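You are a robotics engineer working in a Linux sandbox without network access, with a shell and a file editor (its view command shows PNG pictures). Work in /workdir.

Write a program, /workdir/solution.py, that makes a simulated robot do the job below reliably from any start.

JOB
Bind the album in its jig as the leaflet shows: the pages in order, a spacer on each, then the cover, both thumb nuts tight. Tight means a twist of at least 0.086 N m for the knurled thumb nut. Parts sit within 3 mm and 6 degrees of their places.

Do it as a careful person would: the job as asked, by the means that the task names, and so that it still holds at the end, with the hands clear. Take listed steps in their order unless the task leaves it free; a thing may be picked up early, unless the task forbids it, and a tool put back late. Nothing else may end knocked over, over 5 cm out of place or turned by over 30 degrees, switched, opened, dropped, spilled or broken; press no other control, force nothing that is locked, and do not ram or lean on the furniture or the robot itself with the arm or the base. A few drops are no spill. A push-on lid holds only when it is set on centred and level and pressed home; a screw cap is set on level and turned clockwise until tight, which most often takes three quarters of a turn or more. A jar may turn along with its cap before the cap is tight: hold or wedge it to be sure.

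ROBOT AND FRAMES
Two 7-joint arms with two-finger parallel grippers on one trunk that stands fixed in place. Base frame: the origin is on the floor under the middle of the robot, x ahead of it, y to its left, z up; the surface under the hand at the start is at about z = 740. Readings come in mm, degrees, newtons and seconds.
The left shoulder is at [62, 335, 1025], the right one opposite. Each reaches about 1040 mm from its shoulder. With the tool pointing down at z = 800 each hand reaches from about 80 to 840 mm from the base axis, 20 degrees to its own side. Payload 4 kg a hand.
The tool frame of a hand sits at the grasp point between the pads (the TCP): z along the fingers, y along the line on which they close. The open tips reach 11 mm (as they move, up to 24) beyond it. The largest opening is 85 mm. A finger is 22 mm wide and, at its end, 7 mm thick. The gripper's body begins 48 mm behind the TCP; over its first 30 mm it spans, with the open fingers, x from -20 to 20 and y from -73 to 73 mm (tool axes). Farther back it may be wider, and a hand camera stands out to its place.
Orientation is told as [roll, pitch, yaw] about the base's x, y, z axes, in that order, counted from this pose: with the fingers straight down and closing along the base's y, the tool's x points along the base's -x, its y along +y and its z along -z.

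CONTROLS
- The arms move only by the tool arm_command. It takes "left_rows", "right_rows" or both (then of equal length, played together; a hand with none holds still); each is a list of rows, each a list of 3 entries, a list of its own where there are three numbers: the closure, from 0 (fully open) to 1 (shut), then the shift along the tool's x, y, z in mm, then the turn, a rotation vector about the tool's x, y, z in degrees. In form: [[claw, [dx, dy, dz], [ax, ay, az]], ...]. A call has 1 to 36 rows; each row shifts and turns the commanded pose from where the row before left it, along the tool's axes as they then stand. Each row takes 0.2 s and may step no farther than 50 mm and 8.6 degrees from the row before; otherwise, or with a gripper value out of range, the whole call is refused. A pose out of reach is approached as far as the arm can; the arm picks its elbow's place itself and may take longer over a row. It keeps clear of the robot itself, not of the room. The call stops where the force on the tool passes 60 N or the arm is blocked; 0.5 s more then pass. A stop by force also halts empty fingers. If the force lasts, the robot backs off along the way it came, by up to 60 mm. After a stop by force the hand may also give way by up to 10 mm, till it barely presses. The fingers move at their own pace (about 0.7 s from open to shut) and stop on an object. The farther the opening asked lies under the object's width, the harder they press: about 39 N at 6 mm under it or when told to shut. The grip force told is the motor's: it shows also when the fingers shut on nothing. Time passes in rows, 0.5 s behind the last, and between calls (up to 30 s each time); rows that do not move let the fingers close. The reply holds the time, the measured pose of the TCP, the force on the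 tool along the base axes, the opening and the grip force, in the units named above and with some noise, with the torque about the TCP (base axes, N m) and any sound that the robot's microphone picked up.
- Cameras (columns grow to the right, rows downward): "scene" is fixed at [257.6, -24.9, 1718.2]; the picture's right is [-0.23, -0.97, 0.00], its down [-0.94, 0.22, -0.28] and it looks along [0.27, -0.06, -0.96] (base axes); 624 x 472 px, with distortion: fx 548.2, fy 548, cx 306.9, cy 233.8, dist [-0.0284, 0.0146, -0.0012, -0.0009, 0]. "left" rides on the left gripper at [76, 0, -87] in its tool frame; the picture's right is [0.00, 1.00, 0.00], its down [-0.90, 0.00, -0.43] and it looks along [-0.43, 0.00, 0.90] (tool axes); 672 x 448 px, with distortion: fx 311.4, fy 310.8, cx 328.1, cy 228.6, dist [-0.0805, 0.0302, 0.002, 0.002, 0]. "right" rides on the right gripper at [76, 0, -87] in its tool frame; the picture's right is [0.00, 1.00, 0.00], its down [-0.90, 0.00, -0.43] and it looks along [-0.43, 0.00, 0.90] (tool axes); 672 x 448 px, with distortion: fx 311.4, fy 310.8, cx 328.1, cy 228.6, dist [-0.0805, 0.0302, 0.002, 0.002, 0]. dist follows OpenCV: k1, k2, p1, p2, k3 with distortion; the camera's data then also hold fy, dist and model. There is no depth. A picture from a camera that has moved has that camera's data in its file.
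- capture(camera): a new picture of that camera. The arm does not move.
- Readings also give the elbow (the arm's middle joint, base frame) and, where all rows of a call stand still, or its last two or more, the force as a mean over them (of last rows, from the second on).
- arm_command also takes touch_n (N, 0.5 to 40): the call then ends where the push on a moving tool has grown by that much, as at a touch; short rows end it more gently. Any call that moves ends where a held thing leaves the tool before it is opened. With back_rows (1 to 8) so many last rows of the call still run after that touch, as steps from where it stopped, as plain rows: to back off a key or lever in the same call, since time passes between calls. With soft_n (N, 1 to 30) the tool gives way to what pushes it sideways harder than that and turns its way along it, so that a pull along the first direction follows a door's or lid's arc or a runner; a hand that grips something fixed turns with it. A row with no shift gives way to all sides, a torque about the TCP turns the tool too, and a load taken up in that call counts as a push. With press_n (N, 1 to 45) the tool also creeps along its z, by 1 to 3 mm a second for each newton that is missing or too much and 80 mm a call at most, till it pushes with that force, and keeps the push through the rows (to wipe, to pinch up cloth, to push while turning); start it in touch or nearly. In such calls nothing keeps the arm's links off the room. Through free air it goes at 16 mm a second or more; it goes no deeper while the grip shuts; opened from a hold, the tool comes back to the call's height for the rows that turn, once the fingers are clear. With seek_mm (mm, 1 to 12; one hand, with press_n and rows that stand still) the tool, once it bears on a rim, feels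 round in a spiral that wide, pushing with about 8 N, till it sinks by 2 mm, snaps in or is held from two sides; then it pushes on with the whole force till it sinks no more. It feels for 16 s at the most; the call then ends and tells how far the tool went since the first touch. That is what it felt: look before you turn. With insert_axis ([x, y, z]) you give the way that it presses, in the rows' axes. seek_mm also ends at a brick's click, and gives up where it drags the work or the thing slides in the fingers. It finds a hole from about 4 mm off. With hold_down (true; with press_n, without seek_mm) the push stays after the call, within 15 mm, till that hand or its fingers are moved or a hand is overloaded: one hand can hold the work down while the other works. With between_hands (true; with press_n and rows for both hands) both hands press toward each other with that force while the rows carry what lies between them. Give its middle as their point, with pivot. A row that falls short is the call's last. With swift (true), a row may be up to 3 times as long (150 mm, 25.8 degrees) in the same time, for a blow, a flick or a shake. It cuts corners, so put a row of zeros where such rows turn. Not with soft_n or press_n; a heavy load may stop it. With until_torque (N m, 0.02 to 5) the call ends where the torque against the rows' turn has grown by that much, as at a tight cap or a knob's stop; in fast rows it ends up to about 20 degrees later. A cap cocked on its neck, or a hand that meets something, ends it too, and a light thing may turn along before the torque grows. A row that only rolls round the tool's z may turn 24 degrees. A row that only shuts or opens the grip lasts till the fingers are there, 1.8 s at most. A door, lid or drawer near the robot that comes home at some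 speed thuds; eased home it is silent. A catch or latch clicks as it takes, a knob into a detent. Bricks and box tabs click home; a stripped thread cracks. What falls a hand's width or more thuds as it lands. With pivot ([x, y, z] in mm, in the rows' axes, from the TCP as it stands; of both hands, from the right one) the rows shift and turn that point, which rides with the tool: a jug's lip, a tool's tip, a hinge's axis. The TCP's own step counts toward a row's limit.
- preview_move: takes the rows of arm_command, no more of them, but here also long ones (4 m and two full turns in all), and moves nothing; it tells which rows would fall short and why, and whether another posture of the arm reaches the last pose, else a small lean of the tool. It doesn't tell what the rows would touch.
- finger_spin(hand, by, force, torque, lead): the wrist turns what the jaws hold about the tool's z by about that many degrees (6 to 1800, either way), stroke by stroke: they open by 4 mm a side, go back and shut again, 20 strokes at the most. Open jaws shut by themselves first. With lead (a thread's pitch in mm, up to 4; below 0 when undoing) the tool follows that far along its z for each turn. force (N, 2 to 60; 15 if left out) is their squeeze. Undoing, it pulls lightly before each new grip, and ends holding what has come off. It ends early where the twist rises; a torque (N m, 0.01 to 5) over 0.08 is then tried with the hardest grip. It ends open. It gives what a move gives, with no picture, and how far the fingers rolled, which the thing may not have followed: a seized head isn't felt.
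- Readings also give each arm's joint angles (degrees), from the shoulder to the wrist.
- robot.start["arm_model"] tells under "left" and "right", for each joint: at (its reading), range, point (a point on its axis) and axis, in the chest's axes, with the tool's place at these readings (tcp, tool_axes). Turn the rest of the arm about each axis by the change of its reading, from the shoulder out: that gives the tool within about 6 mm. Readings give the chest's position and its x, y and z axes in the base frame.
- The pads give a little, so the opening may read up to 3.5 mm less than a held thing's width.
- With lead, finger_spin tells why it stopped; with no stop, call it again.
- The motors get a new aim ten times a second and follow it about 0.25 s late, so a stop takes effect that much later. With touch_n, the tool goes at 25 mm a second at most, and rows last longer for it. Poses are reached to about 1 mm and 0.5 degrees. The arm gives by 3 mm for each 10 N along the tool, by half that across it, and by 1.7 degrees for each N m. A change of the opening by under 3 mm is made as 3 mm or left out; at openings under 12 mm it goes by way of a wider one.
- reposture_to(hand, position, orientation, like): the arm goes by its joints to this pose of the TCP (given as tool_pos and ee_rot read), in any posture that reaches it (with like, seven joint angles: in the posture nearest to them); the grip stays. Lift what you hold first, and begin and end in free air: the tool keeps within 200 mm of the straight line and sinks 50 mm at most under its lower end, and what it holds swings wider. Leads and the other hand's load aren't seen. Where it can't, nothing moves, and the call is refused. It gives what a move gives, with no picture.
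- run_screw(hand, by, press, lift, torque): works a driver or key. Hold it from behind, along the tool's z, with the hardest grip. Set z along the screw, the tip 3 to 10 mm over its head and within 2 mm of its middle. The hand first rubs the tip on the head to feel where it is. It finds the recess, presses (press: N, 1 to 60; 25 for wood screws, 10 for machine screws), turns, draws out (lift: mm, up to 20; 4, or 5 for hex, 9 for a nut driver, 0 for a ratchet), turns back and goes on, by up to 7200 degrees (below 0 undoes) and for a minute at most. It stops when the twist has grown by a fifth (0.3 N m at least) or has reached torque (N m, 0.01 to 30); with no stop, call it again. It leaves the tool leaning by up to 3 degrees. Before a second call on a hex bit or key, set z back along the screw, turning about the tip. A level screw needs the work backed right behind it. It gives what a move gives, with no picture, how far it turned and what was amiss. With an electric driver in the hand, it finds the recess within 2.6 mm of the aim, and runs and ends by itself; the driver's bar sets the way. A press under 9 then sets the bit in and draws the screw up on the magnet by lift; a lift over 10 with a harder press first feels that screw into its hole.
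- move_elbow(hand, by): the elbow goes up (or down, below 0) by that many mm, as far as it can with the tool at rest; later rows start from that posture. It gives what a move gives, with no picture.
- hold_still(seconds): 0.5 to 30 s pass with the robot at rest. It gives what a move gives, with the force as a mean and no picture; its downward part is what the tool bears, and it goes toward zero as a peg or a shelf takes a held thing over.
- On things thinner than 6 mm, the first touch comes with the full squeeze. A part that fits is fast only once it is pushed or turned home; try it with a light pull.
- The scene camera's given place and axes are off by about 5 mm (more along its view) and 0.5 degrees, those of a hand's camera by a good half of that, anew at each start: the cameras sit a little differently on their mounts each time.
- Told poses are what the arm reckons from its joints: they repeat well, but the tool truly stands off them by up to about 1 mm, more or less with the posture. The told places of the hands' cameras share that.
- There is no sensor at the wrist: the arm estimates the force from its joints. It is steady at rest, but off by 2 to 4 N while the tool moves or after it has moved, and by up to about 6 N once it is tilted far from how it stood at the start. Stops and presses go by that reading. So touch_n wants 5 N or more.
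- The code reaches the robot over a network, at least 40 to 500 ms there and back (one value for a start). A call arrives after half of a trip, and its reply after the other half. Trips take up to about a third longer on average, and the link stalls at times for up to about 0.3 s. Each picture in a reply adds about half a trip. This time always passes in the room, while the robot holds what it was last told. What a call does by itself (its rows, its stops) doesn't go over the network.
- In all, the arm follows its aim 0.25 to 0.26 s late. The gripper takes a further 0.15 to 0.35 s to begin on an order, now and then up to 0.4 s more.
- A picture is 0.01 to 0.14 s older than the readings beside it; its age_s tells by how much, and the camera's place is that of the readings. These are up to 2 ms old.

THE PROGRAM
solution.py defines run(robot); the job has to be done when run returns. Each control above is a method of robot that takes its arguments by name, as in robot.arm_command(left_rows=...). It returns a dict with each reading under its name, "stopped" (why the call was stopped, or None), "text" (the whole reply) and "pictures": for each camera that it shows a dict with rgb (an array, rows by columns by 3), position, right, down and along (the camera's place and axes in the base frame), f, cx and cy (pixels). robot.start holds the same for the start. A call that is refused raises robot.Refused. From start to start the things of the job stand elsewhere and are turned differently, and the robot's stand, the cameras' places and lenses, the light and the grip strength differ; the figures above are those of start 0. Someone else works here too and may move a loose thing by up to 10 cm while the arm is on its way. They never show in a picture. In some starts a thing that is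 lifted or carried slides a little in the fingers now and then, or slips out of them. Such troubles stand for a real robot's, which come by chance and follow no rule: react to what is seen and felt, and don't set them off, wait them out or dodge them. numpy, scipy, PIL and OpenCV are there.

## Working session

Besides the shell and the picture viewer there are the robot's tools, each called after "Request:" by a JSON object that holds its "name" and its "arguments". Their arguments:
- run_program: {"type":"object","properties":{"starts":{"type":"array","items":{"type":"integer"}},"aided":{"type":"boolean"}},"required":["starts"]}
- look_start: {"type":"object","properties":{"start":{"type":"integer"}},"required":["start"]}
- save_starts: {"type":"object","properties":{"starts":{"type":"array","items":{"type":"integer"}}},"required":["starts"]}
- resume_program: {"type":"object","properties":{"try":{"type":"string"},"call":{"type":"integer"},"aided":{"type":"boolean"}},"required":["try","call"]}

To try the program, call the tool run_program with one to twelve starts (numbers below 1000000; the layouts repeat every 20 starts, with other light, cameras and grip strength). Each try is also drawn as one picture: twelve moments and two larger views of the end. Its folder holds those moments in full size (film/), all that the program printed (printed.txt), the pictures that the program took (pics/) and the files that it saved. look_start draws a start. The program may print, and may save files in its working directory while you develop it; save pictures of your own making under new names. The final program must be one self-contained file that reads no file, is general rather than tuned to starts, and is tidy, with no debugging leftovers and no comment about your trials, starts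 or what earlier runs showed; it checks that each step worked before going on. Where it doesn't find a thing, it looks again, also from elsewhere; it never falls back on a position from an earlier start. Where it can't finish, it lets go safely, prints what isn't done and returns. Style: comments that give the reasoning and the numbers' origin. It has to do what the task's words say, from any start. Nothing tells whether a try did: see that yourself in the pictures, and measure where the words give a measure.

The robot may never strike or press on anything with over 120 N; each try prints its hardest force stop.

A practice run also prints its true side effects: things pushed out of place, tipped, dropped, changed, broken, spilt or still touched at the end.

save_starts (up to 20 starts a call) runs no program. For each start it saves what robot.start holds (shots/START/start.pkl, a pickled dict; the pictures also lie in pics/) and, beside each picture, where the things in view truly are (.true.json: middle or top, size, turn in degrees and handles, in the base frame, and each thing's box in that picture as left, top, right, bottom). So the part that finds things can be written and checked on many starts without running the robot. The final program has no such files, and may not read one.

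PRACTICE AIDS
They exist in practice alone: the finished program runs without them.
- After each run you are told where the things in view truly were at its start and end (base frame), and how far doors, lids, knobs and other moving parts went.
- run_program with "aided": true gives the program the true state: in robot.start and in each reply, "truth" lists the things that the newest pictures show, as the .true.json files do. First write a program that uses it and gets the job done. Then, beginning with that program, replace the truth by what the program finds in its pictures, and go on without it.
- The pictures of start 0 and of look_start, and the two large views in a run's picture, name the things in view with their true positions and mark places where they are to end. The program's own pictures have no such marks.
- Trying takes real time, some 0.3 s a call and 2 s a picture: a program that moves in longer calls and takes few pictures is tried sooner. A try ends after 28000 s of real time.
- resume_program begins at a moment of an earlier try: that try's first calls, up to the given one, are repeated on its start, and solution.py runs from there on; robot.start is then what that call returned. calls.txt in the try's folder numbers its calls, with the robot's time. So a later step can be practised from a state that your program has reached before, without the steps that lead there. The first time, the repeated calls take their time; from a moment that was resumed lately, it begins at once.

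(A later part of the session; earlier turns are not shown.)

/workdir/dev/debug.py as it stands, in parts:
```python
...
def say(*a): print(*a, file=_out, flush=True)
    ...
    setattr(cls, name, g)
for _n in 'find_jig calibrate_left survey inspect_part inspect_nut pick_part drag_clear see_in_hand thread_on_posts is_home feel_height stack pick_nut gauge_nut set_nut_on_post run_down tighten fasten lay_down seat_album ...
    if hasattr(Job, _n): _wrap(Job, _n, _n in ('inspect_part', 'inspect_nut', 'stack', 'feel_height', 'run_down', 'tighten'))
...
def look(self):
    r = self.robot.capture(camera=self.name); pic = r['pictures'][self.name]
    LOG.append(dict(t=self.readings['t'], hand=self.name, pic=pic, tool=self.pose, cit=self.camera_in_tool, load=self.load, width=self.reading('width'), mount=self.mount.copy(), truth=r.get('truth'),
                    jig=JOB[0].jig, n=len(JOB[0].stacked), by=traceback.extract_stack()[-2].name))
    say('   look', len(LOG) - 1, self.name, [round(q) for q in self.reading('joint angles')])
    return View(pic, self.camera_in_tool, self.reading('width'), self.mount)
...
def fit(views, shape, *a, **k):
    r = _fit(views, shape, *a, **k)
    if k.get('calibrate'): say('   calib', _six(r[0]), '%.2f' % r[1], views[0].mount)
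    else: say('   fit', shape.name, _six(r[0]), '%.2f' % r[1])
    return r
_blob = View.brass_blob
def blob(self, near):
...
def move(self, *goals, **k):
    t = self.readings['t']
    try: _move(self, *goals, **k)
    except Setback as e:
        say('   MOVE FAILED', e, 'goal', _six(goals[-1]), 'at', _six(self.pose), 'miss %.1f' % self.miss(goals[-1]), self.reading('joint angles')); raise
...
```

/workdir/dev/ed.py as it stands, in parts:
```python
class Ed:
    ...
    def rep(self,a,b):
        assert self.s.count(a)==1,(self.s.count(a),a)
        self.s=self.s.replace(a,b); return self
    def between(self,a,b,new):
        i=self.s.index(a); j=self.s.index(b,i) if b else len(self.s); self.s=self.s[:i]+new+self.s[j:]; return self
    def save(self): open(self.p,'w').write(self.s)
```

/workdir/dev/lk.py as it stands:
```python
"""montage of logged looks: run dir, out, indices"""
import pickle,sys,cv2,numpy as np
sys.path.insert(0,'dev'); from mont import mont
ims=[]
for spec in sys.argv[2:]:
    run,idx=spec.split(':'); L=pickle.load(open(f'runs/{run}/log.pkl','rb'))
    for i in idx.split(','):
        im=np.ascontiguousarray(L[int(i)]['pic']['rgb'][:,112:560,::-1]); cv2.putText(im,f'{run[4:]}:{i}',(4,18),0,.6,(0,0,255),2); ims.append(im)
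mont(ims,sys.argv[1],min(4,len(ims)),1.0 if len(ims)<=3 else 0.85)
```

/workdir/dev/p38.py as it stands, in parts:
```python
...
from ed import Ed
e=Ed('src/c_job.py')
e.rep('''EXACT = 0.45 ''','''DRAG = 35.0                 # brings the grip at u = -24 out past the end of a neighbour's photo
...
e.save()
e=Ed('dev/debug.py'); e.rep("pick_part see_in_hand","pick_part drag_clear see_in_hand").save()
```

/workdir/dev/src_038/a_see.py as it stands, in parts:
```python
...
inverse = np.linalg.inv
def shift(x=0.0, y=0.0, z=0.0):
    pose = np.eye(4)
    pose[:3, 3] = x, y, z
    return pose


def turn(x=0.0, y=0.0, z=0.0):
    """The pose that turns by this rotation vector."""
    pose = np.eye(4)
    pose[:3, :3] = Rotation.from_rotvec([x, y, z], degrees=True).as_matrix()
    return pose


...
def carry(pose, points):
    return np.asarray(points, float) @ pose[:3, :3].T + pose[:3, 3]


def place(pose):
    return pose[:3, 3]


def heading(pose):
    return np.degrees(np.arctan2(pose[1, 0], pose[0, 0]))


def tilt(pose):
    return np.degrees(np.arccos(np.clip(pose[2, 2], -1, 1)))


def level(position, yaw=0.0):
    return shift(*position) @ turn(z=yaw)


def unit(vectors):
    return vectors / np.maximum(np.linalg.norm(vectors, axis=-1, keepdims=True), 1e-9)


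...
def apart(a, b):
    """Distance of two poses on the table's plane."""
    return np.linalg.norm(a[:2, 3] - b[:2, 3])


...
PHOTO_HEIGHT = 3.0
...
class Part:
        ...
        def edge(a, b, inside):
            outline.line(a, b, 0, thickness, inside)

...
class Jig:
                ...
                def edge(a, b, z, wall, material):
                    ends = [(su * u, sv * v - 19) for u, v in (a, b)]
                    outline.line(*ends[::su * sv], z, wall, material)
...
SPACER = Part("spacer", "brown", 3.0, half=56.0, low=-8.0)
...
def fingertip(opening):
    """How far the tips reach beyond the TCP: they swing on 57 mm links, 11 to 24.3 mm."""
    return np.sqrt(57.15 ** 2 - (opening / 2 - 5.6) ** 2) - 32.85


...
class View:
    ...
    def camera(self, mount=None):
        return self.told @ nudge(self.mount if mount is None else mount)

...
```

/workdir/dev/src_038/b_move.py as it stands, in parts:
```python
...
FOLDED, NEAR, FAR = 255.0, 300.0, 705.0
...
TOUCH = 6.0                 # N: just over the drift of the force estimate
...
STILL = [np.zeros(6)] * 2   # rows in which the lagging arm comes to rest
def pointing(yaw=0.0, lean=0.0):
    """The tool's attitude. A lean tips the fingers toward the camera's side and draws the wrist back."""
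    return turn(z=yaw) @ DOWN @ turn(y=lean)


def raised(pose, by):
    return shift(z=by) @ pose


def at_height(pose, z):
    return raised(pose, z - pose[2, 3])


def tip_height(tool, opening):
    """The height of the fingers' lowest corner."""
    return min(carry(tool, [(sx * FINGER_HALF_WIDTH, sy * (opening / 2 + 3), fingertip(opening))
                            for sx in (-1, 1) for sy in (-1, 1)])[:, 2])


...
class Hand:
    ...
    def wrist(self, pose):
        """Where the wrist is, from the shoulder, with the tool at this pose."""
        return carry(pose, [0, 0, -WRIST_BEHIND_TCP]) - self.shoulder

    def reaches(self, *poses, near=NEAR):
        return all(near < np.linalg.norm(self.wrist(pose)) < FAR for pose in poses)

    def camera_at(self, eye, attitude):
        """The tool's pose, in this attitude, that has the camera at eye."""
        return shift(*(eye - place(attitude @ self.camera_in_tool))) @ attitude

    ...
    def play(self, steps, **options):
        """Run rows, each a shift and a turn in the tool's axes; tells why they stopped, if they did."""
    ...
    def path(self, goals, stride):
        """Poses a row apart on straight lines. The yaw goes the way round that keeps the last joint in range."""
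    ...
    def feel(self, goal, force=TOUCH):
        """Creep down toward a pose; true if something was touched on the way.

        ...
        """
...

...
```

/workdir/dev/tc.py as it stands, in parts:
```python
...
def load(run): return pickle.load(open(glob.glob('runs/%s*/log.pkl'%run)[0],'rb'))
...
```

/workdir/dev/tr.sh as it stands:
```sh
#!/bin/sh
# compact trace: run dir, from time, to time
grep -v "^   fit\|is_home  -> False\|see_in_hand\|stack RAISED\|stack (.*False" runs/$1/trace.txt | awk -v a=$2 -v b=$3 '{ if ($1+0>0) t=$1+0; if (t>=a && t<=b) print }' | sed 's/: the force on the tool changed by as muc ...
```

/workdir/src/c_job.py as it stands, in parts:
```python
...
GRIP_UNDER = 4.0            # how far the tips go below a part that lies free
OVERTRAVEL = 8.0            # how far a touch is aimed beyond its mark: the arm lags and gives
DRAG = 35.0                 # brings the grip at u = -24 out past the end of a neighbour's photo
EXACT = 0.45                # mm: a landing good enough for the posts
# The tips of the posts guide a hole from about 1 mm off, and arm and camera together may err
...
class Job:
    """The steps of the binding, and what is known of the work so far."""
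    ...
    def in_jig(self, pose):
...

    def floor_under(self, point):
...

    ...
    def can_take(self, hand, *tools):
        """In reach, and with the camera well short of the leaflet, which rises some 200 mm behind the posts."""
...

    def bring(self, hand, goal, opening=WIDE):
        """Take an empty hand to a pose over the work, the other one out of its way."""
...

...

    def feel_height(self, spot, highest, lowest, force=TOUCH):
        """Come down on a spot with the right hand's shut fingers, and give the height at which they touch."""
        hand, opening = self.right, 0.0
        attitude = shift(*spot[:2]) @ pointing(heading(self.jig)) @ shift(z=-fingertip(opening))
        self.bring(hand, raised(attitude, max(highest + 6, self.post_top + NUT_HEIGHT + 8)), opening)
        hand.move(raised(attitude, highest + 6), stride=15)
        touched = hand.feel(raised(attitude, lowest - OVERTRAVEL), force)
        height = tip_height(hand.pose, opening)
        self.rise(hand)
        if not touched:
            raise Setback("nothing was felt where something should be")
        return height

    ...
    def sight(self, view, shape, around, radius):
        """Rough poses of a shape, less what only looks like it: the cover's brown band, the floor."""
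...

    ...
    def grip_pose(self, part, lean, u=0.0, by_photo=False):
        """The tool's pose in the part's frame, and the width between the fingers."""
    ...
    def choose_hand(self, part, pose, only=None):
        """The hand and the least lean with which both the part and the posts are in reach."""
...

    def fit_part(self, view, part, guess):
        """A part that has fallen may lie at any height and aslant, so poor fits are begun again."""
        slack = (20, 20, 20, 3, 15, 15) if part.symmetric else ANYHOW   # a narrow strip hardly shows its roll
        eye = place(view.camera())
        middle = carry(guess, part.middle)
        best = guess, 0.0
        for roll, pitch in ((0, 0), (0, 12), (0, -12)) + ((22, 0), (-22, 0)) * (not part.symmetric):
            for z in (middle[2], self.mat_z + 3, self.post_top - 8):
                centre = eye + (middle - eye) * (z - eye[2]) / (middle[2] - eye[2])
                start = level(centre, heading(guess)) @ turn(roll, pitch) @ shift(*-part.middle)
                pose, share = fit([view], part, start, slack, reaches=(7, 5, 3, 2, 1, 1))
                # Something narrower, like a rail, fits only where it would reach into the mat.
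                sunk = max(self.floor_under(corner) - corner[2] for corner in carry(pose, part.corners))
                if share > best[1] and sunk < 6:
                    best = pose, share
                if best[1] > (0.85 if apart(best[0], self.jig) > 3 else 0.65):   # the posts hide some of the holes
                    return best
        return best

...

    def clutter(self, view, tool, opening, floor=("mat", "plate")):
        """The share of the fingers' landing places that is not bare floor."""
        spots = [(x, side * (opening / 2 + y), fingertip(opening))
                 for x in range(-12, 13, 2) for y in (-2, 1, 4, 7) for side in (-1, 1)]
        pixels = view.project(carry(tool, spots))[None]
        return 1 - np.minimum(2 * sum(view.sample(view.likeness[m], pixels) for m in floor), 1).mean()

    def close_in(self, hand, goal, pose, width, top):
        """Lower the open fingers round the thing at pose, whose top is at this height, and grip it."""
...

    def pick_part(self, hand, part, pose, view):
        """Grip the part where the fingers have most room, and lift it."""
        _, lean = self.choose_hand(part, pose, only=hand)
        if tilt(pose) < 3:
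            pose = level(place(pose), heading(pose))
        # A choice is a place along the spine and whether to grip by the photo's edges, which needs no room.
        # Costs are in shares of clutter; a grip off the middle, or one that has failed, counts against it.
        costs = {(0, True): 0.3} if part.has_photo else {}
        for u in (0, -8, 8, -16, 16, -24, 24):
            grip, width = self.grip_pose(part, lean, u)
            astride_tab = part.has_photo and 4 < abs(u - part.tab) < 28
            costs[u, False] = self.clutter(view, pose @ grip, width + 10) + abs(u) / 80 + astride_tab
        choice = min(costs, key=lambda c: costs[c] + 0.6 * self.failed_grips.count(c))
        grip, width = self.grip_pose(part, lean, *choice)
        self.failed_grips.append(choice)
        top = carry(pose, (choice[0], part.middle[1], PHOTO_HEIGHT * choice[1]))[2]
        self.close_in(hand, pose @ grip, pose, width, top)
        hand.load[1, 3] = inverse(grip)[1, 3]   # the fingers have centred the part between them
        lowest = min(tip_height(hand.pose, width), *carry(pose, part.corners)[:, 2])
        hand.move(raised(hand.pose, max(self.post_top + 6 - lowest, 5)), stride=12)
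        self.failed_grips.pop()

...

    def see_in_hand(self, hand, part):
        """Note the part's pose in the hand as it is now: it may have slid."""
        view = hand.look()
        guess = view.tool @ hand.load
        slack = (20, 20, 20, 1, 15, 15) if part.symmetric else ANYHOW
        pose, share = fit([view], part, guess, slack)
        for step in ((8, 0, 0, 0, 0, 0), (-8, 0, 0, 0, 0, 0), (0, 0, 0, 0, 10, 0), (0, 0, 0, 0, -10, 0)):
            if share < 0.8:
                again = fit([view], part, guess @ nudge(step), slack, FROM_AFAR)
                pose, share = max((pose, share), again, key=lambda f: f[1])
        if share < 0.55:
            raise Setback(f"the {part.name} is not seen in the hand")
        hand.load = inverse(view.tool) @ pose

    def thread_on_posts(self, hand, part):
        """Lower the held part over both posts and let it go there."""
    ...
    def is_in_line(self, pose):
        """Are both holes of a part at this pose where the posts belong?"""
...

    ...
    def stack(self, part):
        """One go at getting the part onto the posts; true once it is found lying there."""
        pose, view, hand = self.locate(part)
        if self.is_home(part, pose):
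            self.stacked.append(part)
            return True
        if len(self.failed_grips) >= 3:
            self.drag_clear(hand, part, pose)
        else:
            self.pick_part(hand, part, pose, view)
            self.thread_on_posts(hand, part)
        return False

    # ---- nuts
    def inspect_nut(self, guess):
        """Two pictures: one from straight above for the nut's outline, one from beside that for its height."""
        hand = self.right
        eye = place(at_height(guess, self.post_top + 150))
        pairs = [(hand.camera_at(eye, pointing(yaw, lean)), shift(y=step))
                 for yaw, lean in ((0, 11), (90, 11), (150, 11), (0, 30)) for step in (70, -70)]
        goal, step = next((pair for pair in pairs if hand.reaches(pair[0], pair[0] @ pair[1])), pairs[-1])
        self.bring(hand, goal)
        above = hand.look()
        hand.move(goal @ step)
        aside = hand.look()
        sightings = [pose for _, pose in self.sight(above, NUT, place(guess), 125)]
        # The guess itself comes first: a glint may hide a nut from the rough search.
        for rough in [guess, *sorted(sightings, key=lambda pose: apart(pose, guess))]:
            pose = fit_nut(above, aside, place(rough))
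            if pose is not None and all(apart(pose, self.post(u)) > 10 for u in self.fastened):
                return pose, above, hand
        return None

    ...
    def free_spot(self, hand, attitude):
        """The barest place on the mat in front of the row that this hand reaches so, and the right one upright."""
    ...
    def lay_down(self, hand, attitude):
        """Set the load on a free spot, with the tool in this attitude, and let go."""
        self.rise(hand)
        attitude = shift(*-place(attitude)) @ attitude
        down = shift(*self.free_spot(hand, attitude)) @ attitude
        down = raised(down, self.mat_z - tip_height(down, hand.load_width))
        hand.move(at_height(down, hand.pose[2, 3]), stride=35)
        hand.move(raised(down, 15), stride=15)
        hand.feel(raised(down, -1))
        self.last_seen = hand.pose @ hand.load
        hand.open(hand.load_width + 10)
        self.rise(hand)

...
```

View /workdir/pics/m.png

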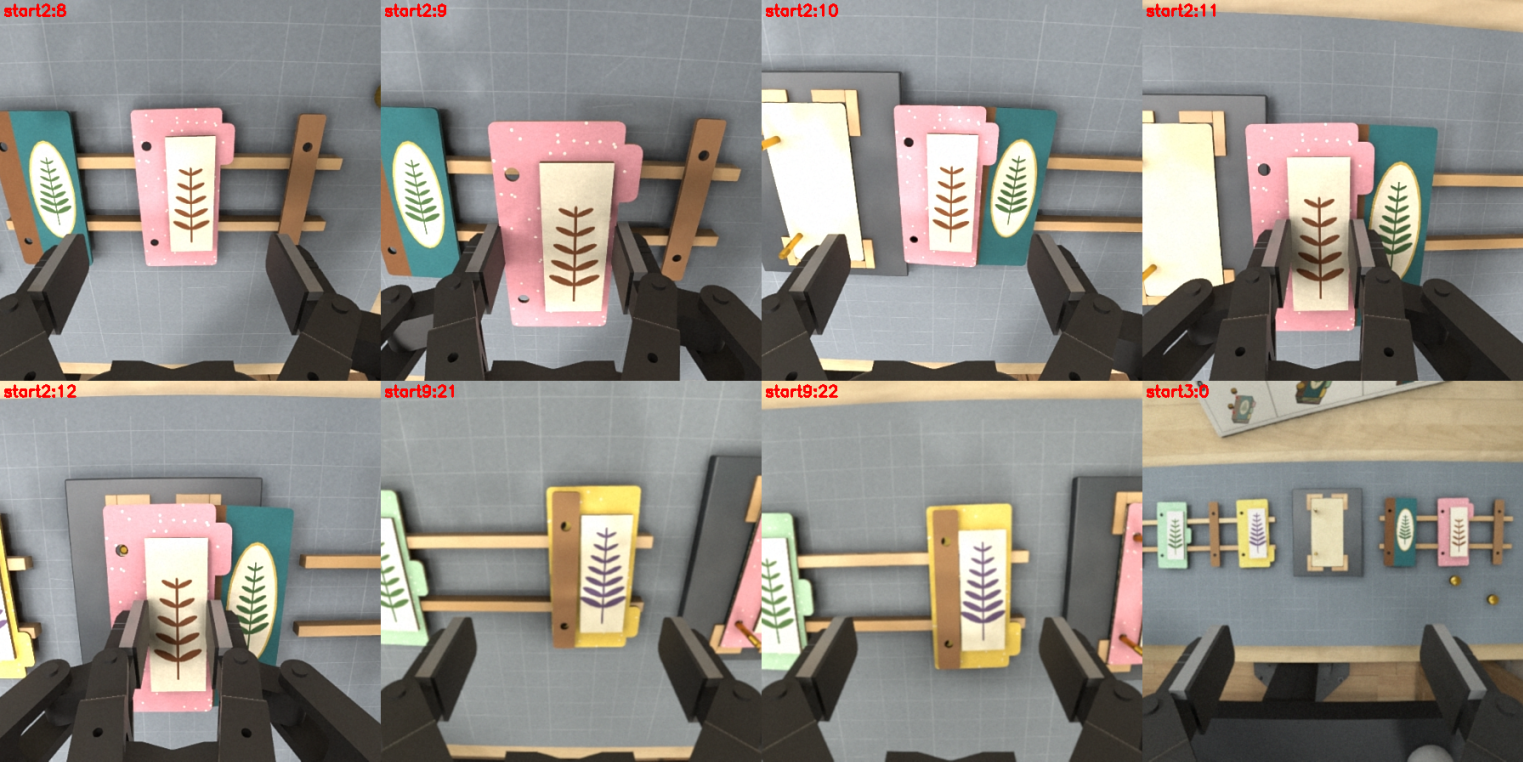

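```bash
cd /workdir && python3 dev/tc.py 2>/dev/null | head -3; for s in 3 4 10 7 1 11; do echo == $s; dev/tr.sh 040_start$s 0 2000 | grep -B3 "RAISED [tan]" | grep -v "^--" | grep "inspect_part\|RAISED\|look\|stop" | sed 's/inspect_part.*->/insp/; s/right \[.*\]$//; s/stop right row [0-9]* *\(\[[^]]*\]\).*/touch \1/' | tr '\n' ' ' | sed 's/RAISED/\n/g' | cut -c1-200; echo; done
```

```text
== 3
97 insp ([ 520.27 -211.5 763.41 -0.08 -0.31 2.8 ])  look 11  99 insp ([ 520.12 -211.68 763.55 0.18 -0.34 2.75]) 106 pick_part 
 the fingers do not hold it 432 insp ([518.03 -92.24 783.11 7.97 -3.06 0.34])  look 60  435 insp ([518.68 -96.96 796.11 25.97 -0.2 1.1 ]) 444 pick_part 
 the fingers do not hold it 

== 4
 look 17  162 insp ([519.9 40.51 763.21 0.16 -1.56 1.36]) 171 pick_part 
 the fingers do not hold it 178 insp ([520.01 37.78 762.63 -0.39 -1.21 0.88])  touch [509.0, 37.8, 786.0]  stop right row 2 : the held thing left the tool; the commanded pose is now the [508.9, 39.9, 
 the fingers do not hold it 194 insp ([519.08 31.09 761.84 2.06 -0.51 3.36])  touch [523.2, 31.5, 785.5]  stop right row 3 : the held thing left the tool; the commanded pose is now the [522.3, 32.9, 7
 the fingers do not hold it 224 insp ([511.2 22.62 761.38 2.66 -0.51 2.77])  look 22  227 insp ([511.96 22.51 766.31 0.47 -3.95 2.6 ]) 235 pick_part 
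 the fingers do not hold it  look 43  434 insp ([518.55 -24.86 761.2 1.13 -0.24 5.21]) 442 pick_part 
 the fingers do not hold it 

== 10
 look 10  89 insp ([ 518.18 -221.68 763.88 4.05 -0.28 1.85]) 97 pick_part 
 the fingers do not hold it  look 26   stop right row 7 : the held thing left the tool; the commanded pose is now the [517.8, -76.5, 807.9] [0.5, 0.7, -0.5] [-0.26, 0.14, 0.11] 52.8 218 thread_on_post
 the fingers do not hold it  look 30   stop right row 3 : the held thing left the tool; the commanded pose is now the [515.3, -88.2, 816.1] [-0.6, -0.1, 0.6] [-0.29, -0.01, 0.07] 21.1 239 thread_on_po
 the fingers do not hold it  look 40  327 insp ([516.91 -6.61 753.65 -21.02 -0.07 -0.35]) 334 pick_part 
 the fingers do not hold it  look 41  339 insp ([517.3 -4.88 753.52 -21.16 -0.21 -0.47]) 348 pick_part 
 the fingers do not hold it 455 insp ([ 516.83 -122.05 773.61 29.99 0.87 4.32])  touch [515.4, -146.4, 783.4]  stop right row 3 : the held thing left the tool; the commanded pose is now the [516.9, -1
 the fingers do not hold it  look 57   stop right row 6 : the held thing left the tool; the commanded pose is now the [507.9, -78.9, 813.6] [0.2, 0.1, -1.8] [-0.04, 0.01, 0.16] 46.3 484 thread_on_post
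 the fingers do not hold it 

== 7
 look 10  92 insp ([ 520.45 -261.6 764.96 5.54 -0.28 0.31]) 99 pick_part 
 the fingers do not hold it 152 insp ([522.04 9.19 765.76 -2.16 -0.55 -0.05])  look 18  154 insp ([522.49 9.4 768.26 0.78 -2.2 0.08]) 161 pick_part 
 the fingers do not hold it 

== 1
 look 17  161 insp ([469.88 72.82 763.41 -1.38 -0.85 -1.41])  touch [469.3, 73.5, 785.7] 171 pick_part 
 the fingers do not hold it 

== 11
172 insp ([518.14 41.22 761.44 0.16 -0.36 1.2 ])  look 20  173 insp ([518.25 41.36 761.4 0.17 -0.33 1.24]) 181 pick_part 
 the fingers do not hold it 
```

```bash
cd /workdir && python3 dev/lk.py pics/m.png 040_start3:39,43,59,60 040_start4:17,43 040_start10:10,40 040_start7:10,18 040_start1:17 040_start11:20
```

```text
(no output)
```

View /workdir/pics/m.png

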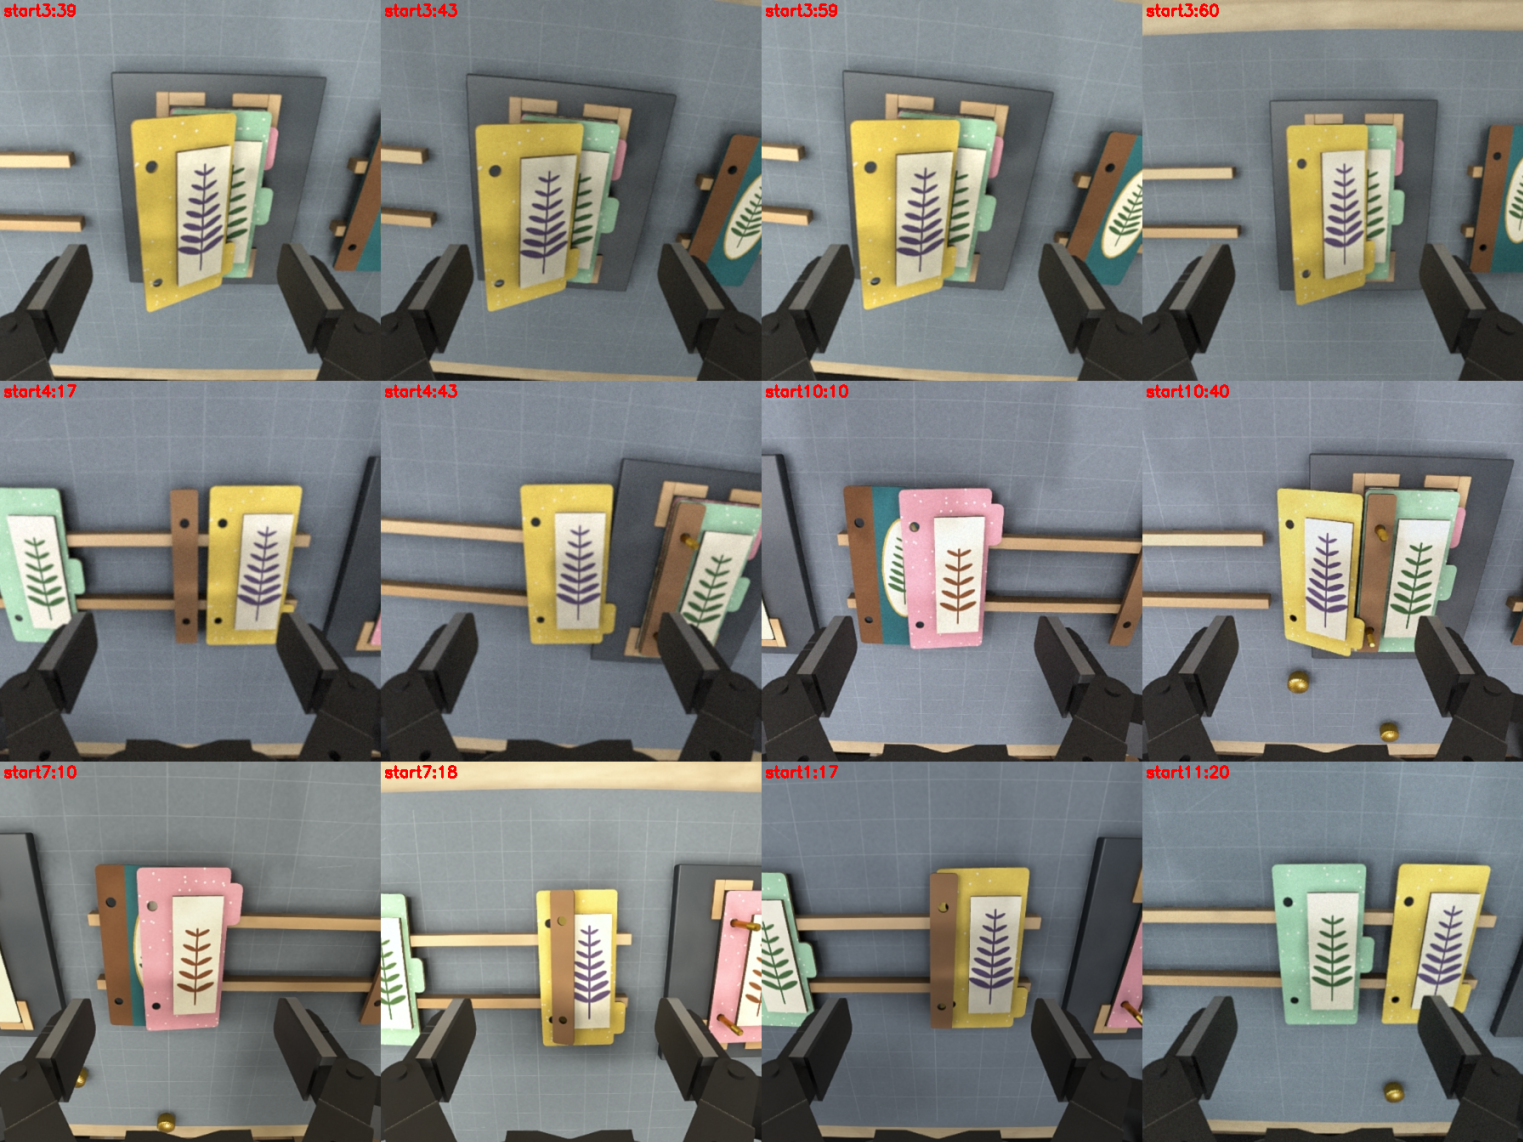

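```bash
cd /workdir && cp -r src dev/src_040 && cat dev/ed.py && python3 - <<'E'
import sys; sys.path.insert(0,'dev')
from ed import Ed
e=Ed('src/c_job.py')
e.rep('''DRAG = 35.0                 # brings the grip at u = -24 out past the end of a neighbour's photo
''','''END_U = 54.0                # here the fingers hold a spacer by its very end, beyond a page's photo
CLEAR_U = -95.0             # a part with its middle here lies in front of the rails and the jig's plate
# How high over the mat the surfaces lie on which a finger may land; the pages and the cover on their rails.
SURFACES = {"mat": 0.0, "plate": 8.5, "pink": 12.0, "green": 12.0, "yellow": 12.0, "teal": 13.0}
''')
e.rep('''    def feel_height(self''','''    def look_twice(self, hand, goal):
        """A picture from this pose and one from beside it, where the arm gets most easily. Two tell a height."""
        def strain(tool):
            return abs(np.linalg.norm(hand.wrist(tool)) - (NEAR + FAR) / 2) + FAR * (not self.can_take(hand, tool))

        self.bring(hand, goal)
        above = hand.look()
        hand.move(min(goal @ shift(y=70), goal @ shift(y=-70), key=strain))
        return above, hand.look()

    def feel_height(self''')
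s=e.s if hasattr(e,'s') else None
e.save()
E
```

```text
class Ed:
    def __init__(self,p): self.p=p; self.s=open(p).read()
    def rep(self,a,b):
        assert self.s.count(a)==1,(self.s.count(a),a)
        self.s=self.s.replace(a,b); return self
    def between(self,a,b,new):
        i=self.s.index(a); j=self.s.index(b,i) if b else len(self.s); self.s=self.s[:i]+new+self.s[j:]; return self
    def save(self): open(self.p,'w').write(self.s)
```

```bash
cd /workdir && python3 - <<'E'
import sys; sys.path.insert(0,'dev')
from ed import Ed
e=Ed('src/c_job.py')
e.between('    def fit_part(','    def clutter(','''    def fit_part(self, views, part, guess):
        """A part that has fallen may lie at any height and aslant, so poor fits are begun again."""
        eye = place(views[0].camera())
        middle = carry(guess, part.middle)
        best = guess, 0.0
        for roll, pitch in ((0, 0), (25, 0), (-25, 0), (0, 12), (0, -12)):
            for z in (middle[2], self.mat_z + 3, self.post_top - 10, self.post_top + 2):
                centre = eye + (middle - eye) * (z - eye[2]) / (middle[2] - eye[2])
                start = level(centre, heading(guess)) @ turn(roll, pitch) @ shift(*-part.middle)
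                pose, share = fit(views, part, start, reaches=(7, 5, 3, 2, 1, 1))
                # Something narrower, like a rail, fits only where it would reach into the mat.
                sunk = max(self.floor_under(corner) - corner[2] for corner in carry(pose, part.corners))
                if share > best[1] and sunk < 6:
                    best = pose, share
                if best[1] > (0.85 if apart(best[0], self.jig) > 3 else 0.65):   # the posts hide some of the holes
                    return best
        return best

    def inspect_part(self, part, guess, picky):
        """A close look from over where it would be gripped. Picky, it takes only a part in plain view."""
        guess = level(place(guess), heading(guess))
        hand, lean = self.choose_hand(part, guess)
        over = guess @ self.grip_pose(part, lean)[0]
        views = self.look_twice(hand, at_height(over, max(over[2, 3] + 55, self.post_top + 45)))
        sightings = self.sight(views[0], part, carry(guess, part.middle), 125)
        for _, rough in sorted(sightings, key=lambda s: apart(s[1], guess) / 300 - s[0])[:3]:
            pose, share = self.fit_part(views, part, rough)
            # In plain view nine tenths of the edges agree. On the posts, or half hidden, it may be two thirds.
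            if share > (0.75 if picky and not self.is_in_line(pose) else 0.55):
                return pose, views[0], hand
        return None

''')
e.rep('''    def clutter(self, view, tool, opening, floor=("mat", "plate")):
        """The share of the fingers' landing places that is not bare floor."""''','''    def clutter(self, view, tool, opening, floor):
        """The share of the fingers' landing places that shows none of the floor's materials."""''')
e.between('    def pick_part(','    def see_in_hand(','''    def choose_grip(self, part, pose, view, lean):
        """Where along the spine to grip, and whether by the photo's edges; None if the part is hemmed in."""
        underside = carry(pose, part.middle)[2] - part.thickness - self.mat_z
        floor = [material for material, height in SURFACES.items() if height < max(underside, 0) + 1]
        # A blocked finger costs 1. The photo needs no room, but the pads hold less of it.
        costs = {(0, True): 0.4} if part.has_photo else {}
        for u in (0, -8, 8, -16, 16, -24, 24) + (END_U * np.sign(lean),) * (part is SPACER):
            grip, width = self.grip_pose(part, lean, u)
            astride_tab = part.has_photo and 4 < abs(u - part.tab) < 28
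            blocked = min(4 * self.clutter(view, pose @ grip, width + 10, floor), 1)
            costs[u, False] = blocked + astride_tab + abs(u) / 120
        choice = min(costs, key=lambda c: costs[c] + 0.6 * self.failed_grips.count(c))
        hopeless = costs[choice] > 0.9 and None not in self.failed_grips
        return None if hopeless or len(self.failed_grips) >= 3 or tilt(pose) > 45 else choice

    def pick_part(self, hand, part, pose, lean, choice):
        """Grip the part, and lift it over the posts' tips."""
        u, by_photo = choice
        grip, width = self.grip_pose(part, lean, u, by_photo)
        self.failed_grips.append(choice)
        top = carry(pose, (u, part.middle[1], PHOTO_HEIGHT * by_photo))[2]
        self.close_in(hand, pose @ grip, pose, width, top)
        hand.load[1, 3] = inverse(grip)[1, 3]   # the fingers have centred the part between them
        lowest = min(tip_height(hand.pose, width), *carry(pose, part.corners)[:, 2])
        hand.move(raised(hand.pose, max(self.post_top + 6 - lowest, 5)), stride=12)
        self.failed_grips.pop()

    def drag_clear(self, hand, part, pose, lean):
        """With the shut fingers on top of it, draw a part out onto the bare mat, or lay it flat if it is on edge."""
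        top = carry(pose, part.middle + [0, 0, PHOTO_HEIGHT * part.has_photo])
        u = self.in_jig(pose)[0]
        way = self.jig[:3, 0] * (min(CLEAR_U - u, -25) if u > CLEAR_U - 35 else 50)
        if tilt(pose) > 45:
            top, way = top + [0, 0, 6], -14 * unit(pose[:3, 2] * [1, 1, 0])
        goal = level(top, heading(pose)) @ pointing(lean=lean) @ shift(z=-fingertip(0))
        goal = raised(goal, top[2] - tip_height(goal, 0))
        self.failed_grips = [None]   # all grips are worth a new try, but with a lean
        hand.move(at_height(goal, hand.pose[2, 3]), opening=0.0)
        hand.move(raised(goal, 10), stride=15)
        if hand.feel(raised(goal, -OVERTRAVEL - 4)):
            rows = int(np.linalg.norm(way) / 4)
            # The push takes a second to build up.
            hand.play(3 * STILL + [np.r_[hand.pose[:3, :3].T @ way / rows, 0, 0, 0]] * rows, press_n=TOUCH)
            self.last_seen = shift(*way) @ pose

''')
e.rep('''        if len(self.failed_grips) >= 3:
            self.drag_clear(hand, part, pose)
        else:
            self.pick_part(hand, part, pose, view)
            self.thread_on_posts(hand, part)
        return False
''','''        lying = pose if 3 < tilt(pose) < 45 else level(place(pose), heading(pose))
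        _, lean = self.choose_hand(part, lying, only=hand)
        choice = self.choose_grip(part, lying, view, lean) if tilt(pose) < 45 else None
        if choice is None:
            self.drag_clear(hand, part, pose, lean)
            return False
        self.pick_part(hand, part, lying, lean, choice)
        if abs(choice[0]) < END_U:
            self.thread_on_posts(hand, part)
        else:
            self.lay_down(hand, hand.pose)   # where it can be taken by its middle
        return False
''')
e.rep("len(self.failed_grips) >= 3 or tilt(pose) > 45 else choice","len(self.failed_grips) >= 3 else choice")
e.rep('''        pairs = [(hand.camera_at(eye, pointing(yaw, lean)), shift(y=step))
                 for yaw, lean in ((0, 11), (90, 11), (150, 11), (0, 30)) for step in (70, -70)]
        goal, step = next((pair for pair in pairs if hand.reaches(pair[0], pair[0] @ pair[1])), pairs[-1])
        self.bring(hand, goal)
        above = hand.look()
        hand.move(goal @ step)
        aside = hand.look()
''','''        goals = [hand.camera_at(eye, pointing(yaw, lean)) for yaw, lean in ((0, 11), (90, 11), (150, 11), (0, 30))]
        above, aside = self.look_twice(hand, next((goal for goal in goals if hand.reaches(goal)), goals[-1]))
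''')
e.rep('''        down = shift(*self.free_spot(hand, attitude)) @ attitude
''','''        down = shift(*self.free_spot(hand, attitude) - place(attitude @ hand.load)) @ attitude
''')
e.save()
d=Ed('dev/debug.py')
d.rep("inspect_nut pick_part","inspect_nut choose_grip pick_part")
d.rep("_blob = View","""_cl = Job.clutter
CL = []
def cl(self, *a): r = _cl(self, *a); CL.append(round(float(r), 2)); return r
Job.clutter = cl
_cg = Job.choose_grip
def cg(self, part, pose, *a):
    CL.clear(); r = _cg(self, part, pose, *a); say('   clutter', CL, 'under %.1f' % (carry(pose, part.middle)[2] - part.thickness - self.mat_z)); return r
Job.choose_grip = cg
_blob = View""")
d.save()
E
grep -n "def grip_pose" -A8 src/c_job.py
```

```text
223:    def grip_pose(self, part, lean, u=0.0, by_photo=False):
224-        """The tool's pose in the part's frame, and the width between the fingers."""
225-        low, high = PHOTO_V if by_photo else part.span(u)
226-        depth = 2.0 if by_photo else part.thickness + GRIP_UNDER
227-        corner = FINGER_HALF_WIDTH * np.sin(np.radians(abs(lean)))
228-        # A leaning finger holds with its lower corner, so that is brought toward the middle.
229-        tips = shift(u + lean / 7, (low + high) / 2, corner - depth) @ pointing(lean=lean)
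230-        return tips @ shift(z=-fingertip(high - low)), high - low
231-
```

```bash
cd /workdir && python3 - <<'E'
import sys; sys.path.insert(0,'dev')
from ed import Ed
e=Ed('src/c_job.py')
e.rep("        depth = 2.0 if by_photo else part.thickness + GRIP_UNDER\n","        depth = GRIP_UNDER + part.thickness * (not by_photo)   # beside the photo, the tips stop on the page\n")
e.rep("self.lay_down(hand, hand.pose)   # where it can be taken by its middle","self.lay_down(hand, self.jig @ inverse(hand.load))   # where it can be taken by its middle")
e.save()
E
sh mk.sh dev/debug.py dev/drop.py
```

```text
1520 solution.py
```

Request:
{"name": "run_program", "arguments": {"starts": [5,6,8,9,3,4], "aided": true}}

```text
start 5: the program ran to its end; ended at 545 s after 372 calls; force stops 0; side effects: none; picture: runs/041_start5/film.png
truly, at the start (base frame, mm): pink album page middle [670.0, -402.0, 760.0], turned -88.0 degrees; spacer strip middle [670.0, 17.0, 759.0], turned -90.0 degrees; green album page middle [670.0, 91.0, 760.0], turned -92.0 degrees; spacer strip middle [670.0, 170.0, 759.0], turned -90.0 degrees; yellow album page middle [670.0, -56.0, 760.0], turned -89.0 degrees; spacer strip middle [670.0, -478.0, 759.0], turned -90.0 degrees; front cover middle [670.0, -305.0, 759.0], turned -91.0 degrees; knurled thumb nut middle [530.0, -264.0, 754.0], turned 6.0 degrees; knurled thumb nut middle [552.0, -69.0, 754.0], turned 53.0 degrees; album project board middle [630.0, -180.0, 750.0], turned -90.0 degrees; back cover middle [670.0, -180.0, 771.0], turned -90.0 degrees
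truly, at the end (base frame, mm): pink album page middle [670.0, -185.0, 762.0], turned -90.0 degrees; green album page middle [670.0, -184.0, 768.0], turned -90.0 degrees; spacer strip middle [669.0, -162.0, 773.0], turned -90.0 degrees; yellow album page middle [669.0, -185.0, 773.0], turned -90.0 degrees; front cover middle [670.0, -181.0, 777.0], turned -90.0 degrees; knurled thumb nut middle [530.0, -264.0, 754.0], turned 6.0 degrees; knurled thumb nut middle [552.0, -69.0, 754.0], turned 53.0 degrees
Trying again: forced drop.
Trying again: forced drop.
Trying again: forced drop.
Trying again: forced drop.
Trying again: forced drop.
Trying again: forced drop.
Trying again: forced drop.
The album is bound.

start 6: the program ran to its end; ended at 757 s after 479 calls; force stops 0; side effects: none; picture: runs/041_start6/film.png
truly, at the start (base frame, mm): pink album page middle [670.0, -302.0, 760.0], turned -88.0 degrees; spacer strip middle [670.0, 117.0, 759.0], turned -90.0 degrees; green album page middle [670.0, 191.0, 760.0], turned -92.0 degrees; spacer strip middle [670.0, 270.0, 759.0], turned -90.0 degrees; yellow album page middle [670.0, 44.0, 760.0], turned -89.0 degrees; spacer strip middle [670.0, -378.0, 759.0], turned -90.0 degrees; front cover middle [670.0, -205.0, 759.0], turned -91.0 degrees; knurled thumb nut middle [583.0, 78.0, 754.0], turned -156.0 degrees; knurled thumb nut middle [501.0, -237.0, 754.0], turned -41.0 degrees; album project board middle [630.0, -80.0, 750.0], turned -90.0 degrees; back cover middle [670.0, -80.0, 771.0], turned -90.0 degrees
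truly, at the end (base frame, mm): pink album page middle [671.0, -83.0, 762.0], turned -90.0 degrees; green album page middle [671.0, -84.0, 767.0], turned -90.0 degrees; spacer strip middle [671.0, -61.0, 773.0], turned -90.0 degrees; yellow album page middle [671.0, -84.0, 772.0], turned -90.0 degrees; front cover middle [671.0, -80.0, 776.0], turned -90.0 degrees; knurled thumb nut middle [563.0, 75.0, 754.0], turned -150.0 degrees; knurled thumb nut middle [501.0, -237.0, 754.0], turned -41.0 degrees
Trying again: the fingers do not hold it.
Trying again: forced drop.
Trying again: the fingers do not hold it.
Trying again: forced drop.
Trying again: forced drop.
Trying again: forced drop.
Trying again: the fingers do not hold it.
Trying again: the fingers do not hold it.
Trying again: the fingers do not hold it.
Trying again: the fingers do not hold it.
Trying again: the fingers do not hold it.
Trying again: forced drop.
Trying again: forced drop.
The album is bound.

start 8: the program ran to its end; ended at 874 s after 551 calls; force stops 0; side effects: none; picture: runs/041_start8/film.png
truly, at the start (base frame, mm): pink album page middle [670.0, -302.0, 760.0], turned -88.0 degrees; spacer strip middle [670.0, 117.0, 759.0], turned -90.0 degrees; green album page middle [670.0, 191.0, 760.0], turned -92.0 degrees; spacer strip middle [670.0, 270.0, 759.0], turned -90.0 degrees; yellow album page middle [670.0, 44.0, 760.0], turned -89.0 degrees; spacer strip middle [670.0, -378.0, 759.0], turned -90.0 degrees; front cover middle [670.0, -205.0, 759.0], turned -91.0 degrees; knurled thumb nut middle [546.0, -144.0, 754.0], turned -8.0 degrees; knurled thumb nut middle [517.0, -42.0, 754.0], turned -128.0 degrees; album project board middle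 [630.0, -80.0, 750.0], turned -90.0 degrees; back cover middle [670.0, -80.0, 771.0], turned -90.0 degrees
truly, at the end (base frame, mm): pink album page middle [669.0, -83.0, 762.0], turned -90.0 degrees; green album page middle [701.0, -23.0, 761.0], turned 72.0 degrees; spacer strip middle [669.0, -61.0, 773.0], turned -90.0 degrees; yellow album page middle [670.0, -83.0, 770.0], turned -90.0 degrees; front cover middle [669.0, -80.0, 774.0], turned -90.0 degrees; knurled thumb nut middle [546.0, -144.0, 754.0], turned -8.0 degrees; knurled thumb nut middle [517.0, -42.0, 754.0], turned -128.0 degrees
Trying again: forced drop.
Trying again: the fingers do not hold it.
Trying again: the fingers do not hold it.
Trying again: the fingers do not hold it.
Trying again: the fingers do not hold it.
Trying again: the fingers do not hold it.
Trying again: the fingers do not hold it.
Trying again: the fingers do not hold it.
Trying again: forced drop.
Trying again: forced drop.
Trying again: forced drop.
Trying again: the fingers do not hold it.
Trying again: the fingers do not hold it.
Trying again: the fingers do not hold it.
Trying again: the fingers do not hold it.
Trying again: a finger came down on something.
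Trying again: the fingers do not hold it.
Trying again: the fingers do not hold it.
Trying again: forced drop.
Trying again: forced drop.
Trying again: forced drop.
The album is bound.

start 9: the program ran to its end; ended at 769 s after 561 calls; force stops 0; side effects: none; picture: runs/041_start9/film.png
truly, at the start (base frame, mm): pink album page middle [520.0, -352.0, 760.0], turned -88.0 degrees; spacer strip middle [520.0, 67.0, 759.0], turned -90.0 degrees; green album page middle [520.0, 141.0, 760.0], turned -92.0 degrees; spacer strip middle [520.0, 220.0, 759.0], turned -90.0 degrees; yellow album page middle [520.0, -6.0, 760.0], turned -89.0 degrees; spacer strip middle [520.0, -428.0, 759.0], turned -90.0 degrees; front cover middle [520.0, -255.0, 759.0], turned -91.0 degrees; knurled thumb nut middle [407.0, -436.0, 754.0], turned -164.0 degrees; knurled thumb nut middle [306.0, -225.0, 749.0], turned -86.0 degrees; back cover middle [520.0, -130.0, 771.0], turned -90.0 degrees; album leaflet middle [789.0, -112.0, 873.0], turned -84.0 degrees; album project board middle [480.0, -130.0, 750.0], turned -90.0 degrees
truly, at the end (base frame, mm): pink album page middle [520.0, -133.0, 762.0], turned -89.0 degrees; spacer strip middle [520.0, -110.0, 764.0], turned -89.0 degrees; green album page middle [520.0, -133.0, 767.0], turned -90.0 degrees; yellow album page middle [519.0, -132.0, 772.0], turned -90.0 degrees; front cover middle [519.0, -129.0, 776.0], turned -90.0 degrees; knurled thumb nut middle [407.0, -436.0, 754.0], turned -164.0 degrees; knurled thumb nut middle [306.0, -225.0, 749.0], turned -86.0 degrees
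Trying again: forced drop.
Trying again: forced drop.
Trying again: the fingers do not hold it.
Trying again: forced drop.
Trying again: the fingers do not hold it.
Trying again: forced drop.
Trying again: the fingers do not hold it.
Trying again: a finger came down on something.
Trying again: a finger came down on something.
Trying again: the fingers do not hold it.
Trying again: a finger came down on something.
Trying again: the fingers do not hold it.
Trying again: the fingers do not hold it.
Trying again: forced drop.
Trying again: forced drop.
Trying again: forced drop.
The album is bound.

start 3: the program ran to its end; ended at 2061 s after 837 calls; force stops 0; side effects: none; picture: runs/041_start3/film.png
truly, at the start (base frame, mm): pink album page middle [520.0, -352.0, 760.0], turned -88.0 degrees; spacer strip middle [520.0, 67.0, 759.0], turned -90.0 degrees; green album page middle [520.0, 141.0, 760.0], turned -92.0 degrees; spacer strip middle [520.0, 220.0, 759.0], turned -90.0 degrees; yellow album page middle [520.0, -6.0, 760.0], turned -89.0 degrees; spacer strip middle [520.0, -428.0, 759.0], turned -90.0 degrees; front cover middle [520.0, -255.0, 759.0], turned -91.0 degrees; knurled thumb nut middle [435.0, -356.0, 754.0], turned -171.0 degrees; knurled thumb nut middle [400.0, -427.0, 754.0], turned 98.0 degrees; back cover middle [520.0, -130.0, 771.0], turned -90.0 degrees; album project board middle [480.0, -130.0, 750.0], turned -90.0 degrees; album leaflet middle [834.0, -123.0, 873.0], turned -77.0 degrees
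truly, at the end (base frame, mm): pink album page middle [519.0, -135.0, 762.0], turned -90.0 degrees; spacer strip middle [461.0, 8.0, 758.0], turned -95.0 degrees; green album page middle [520.0, -135.0, 767.0], turned -90.0 degrees; spacer strip middle [520.0, -112.0, 768.0], turned -90.0 degrees; yellow album page middle [459.0, -14.0, 757.0], turned -95.0 degrees; front cover middle [520.0, -254.0, 759.0], turned -91.0 degrees; knurled thumb nut middle [435.0, -356.0, 754.0], turned -171.0 degrees; knurled thumb nut middle [400.0, -427.0, 754.0], turned 98.0 degrees
Trying again: forced drop.
Trying again: forced drop.
Trying again: forced drop.
Trying again: forced drop.
Trying again: the fingers do not hold it.
Trying again: the fingers do not hold it.
Trying again: no yellow page was found.
Trying again: no yellow page was found.
Trying again: no yellow page was found.
Trying again: no yellow page was found.
Trying again: no yellow page was found.
Trying again: no yellow page was found.
Trying again: no yellow page was found.
Trying again: no yellow page was found.
Trying again: no yellow page was found.
Trying again: no yellow page was found.
Trying again: no yellow page was found.
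Trying again: no yellow page was found.
Trying again: no yellow page was found.
Trying again: no yellow page was found.
Trying again: no yellow page was found.
Trying again: no yellow page was found.
Trying again: no yellow page was found.
Trying again: no yellow page was found.
Trying again: no yellow page was found.
Trying again: no yellow page was found.
Stopped, as a step failed too often. Not done: yellow page, spacer, cover, thumb nut, thumb nut.

start 4: the program ran to its end; ended at 1469 s after 723 calls; force stops 0; side effects: none; picture: runs/041_start4/film.png
truly, at the start (base frame, mm): pink album page middle [520.0, -352.0, 760.0], turned -88.0 degrees; spacer strip middle [520.0, 67.0, 759.0], turned -90.0 degrees; green album page middle [520.0, 141.0, 760.0], turned -92.0 degrees; spacer strip middle [520.0, 220.0, 759.0], turned -90.0 degrees; yellow album page middle [520.0, -6.0, 760.0], turned -89.0 degrees; spacer strip middle [520.0, -428.0, 759.0], turned -90.0 degrees; front cover middle [520.0, -255.0, 759.0], turned -91.0 degrees; knurled thumb nut middle [358.0, -245.0, 754.0], turned -23.0 degrees; knurled thumb nut middle [335.0, -360.0, 754.0], turned -172.0 degrees; back cover middle [520.0, -130.0, 771.0], turned -90.0 degrees; album project board middle [480.0, -130.0, 750.0], turned -90.0 degrees
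truly, at the end (base frame, mm): pink album page middle [519.0, -133.0, 762.0], turned -90.0 degrees; spacer strip middle [519.0, -112.0, 763.0], turned -90.0 degrees; green album page middle [519.0, -134.0, 767.0], turned -90.0 degrees; yellow album page middle [519.0, -134.0, 772.0], turned -90.0 degrees; spacer strip middle [521.0, -230.0, 762.0], turned -90.0 degrees; front cover middle [520.0, -255.0, 759.0], turned -91.0 degrees; knurled thumb nut middle [358.0, -245.0, 754.0], turned -23.0 degrees; knurled thumb nut middle [335.0, -360.0, 754.0], turned -172.0 degrees
Trying again: forced drop.
Trying again: forced drop.
Trying again: the fingers do not hold it.
Trying again: forced drop.
Trying again: forced drop.
Trying again: forced drop.
Trying again: the fingers do not hold it.
Trying again: no spacer was found.
Trying again: no spacer was found.
Trying again: no spacer was found.
Trying again: no spacer was found.
Trying again: no spacer was found.
Trying again: no spacer was found.
Trying again: no spacer was found.
Trying again: no spacer was found.
Trying again: no spacer was found.
Trying again: no spacer was found.
Trying again: no spacer was found.
Trying again: no spacer was found.
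Trying again: no spacer was found.
Trying again: no spacer was found.
Trying again: no spacer was found.
Trying again: no spacer was found.
Trying again: no spacer was found.
Trying again: no spacer was found.
Trying again: no spacer was found.
Trying again: no spacer was found.
Stopped, as a step failed too often. Not done: spacer, cover, thumb nut, thumb nut.
```

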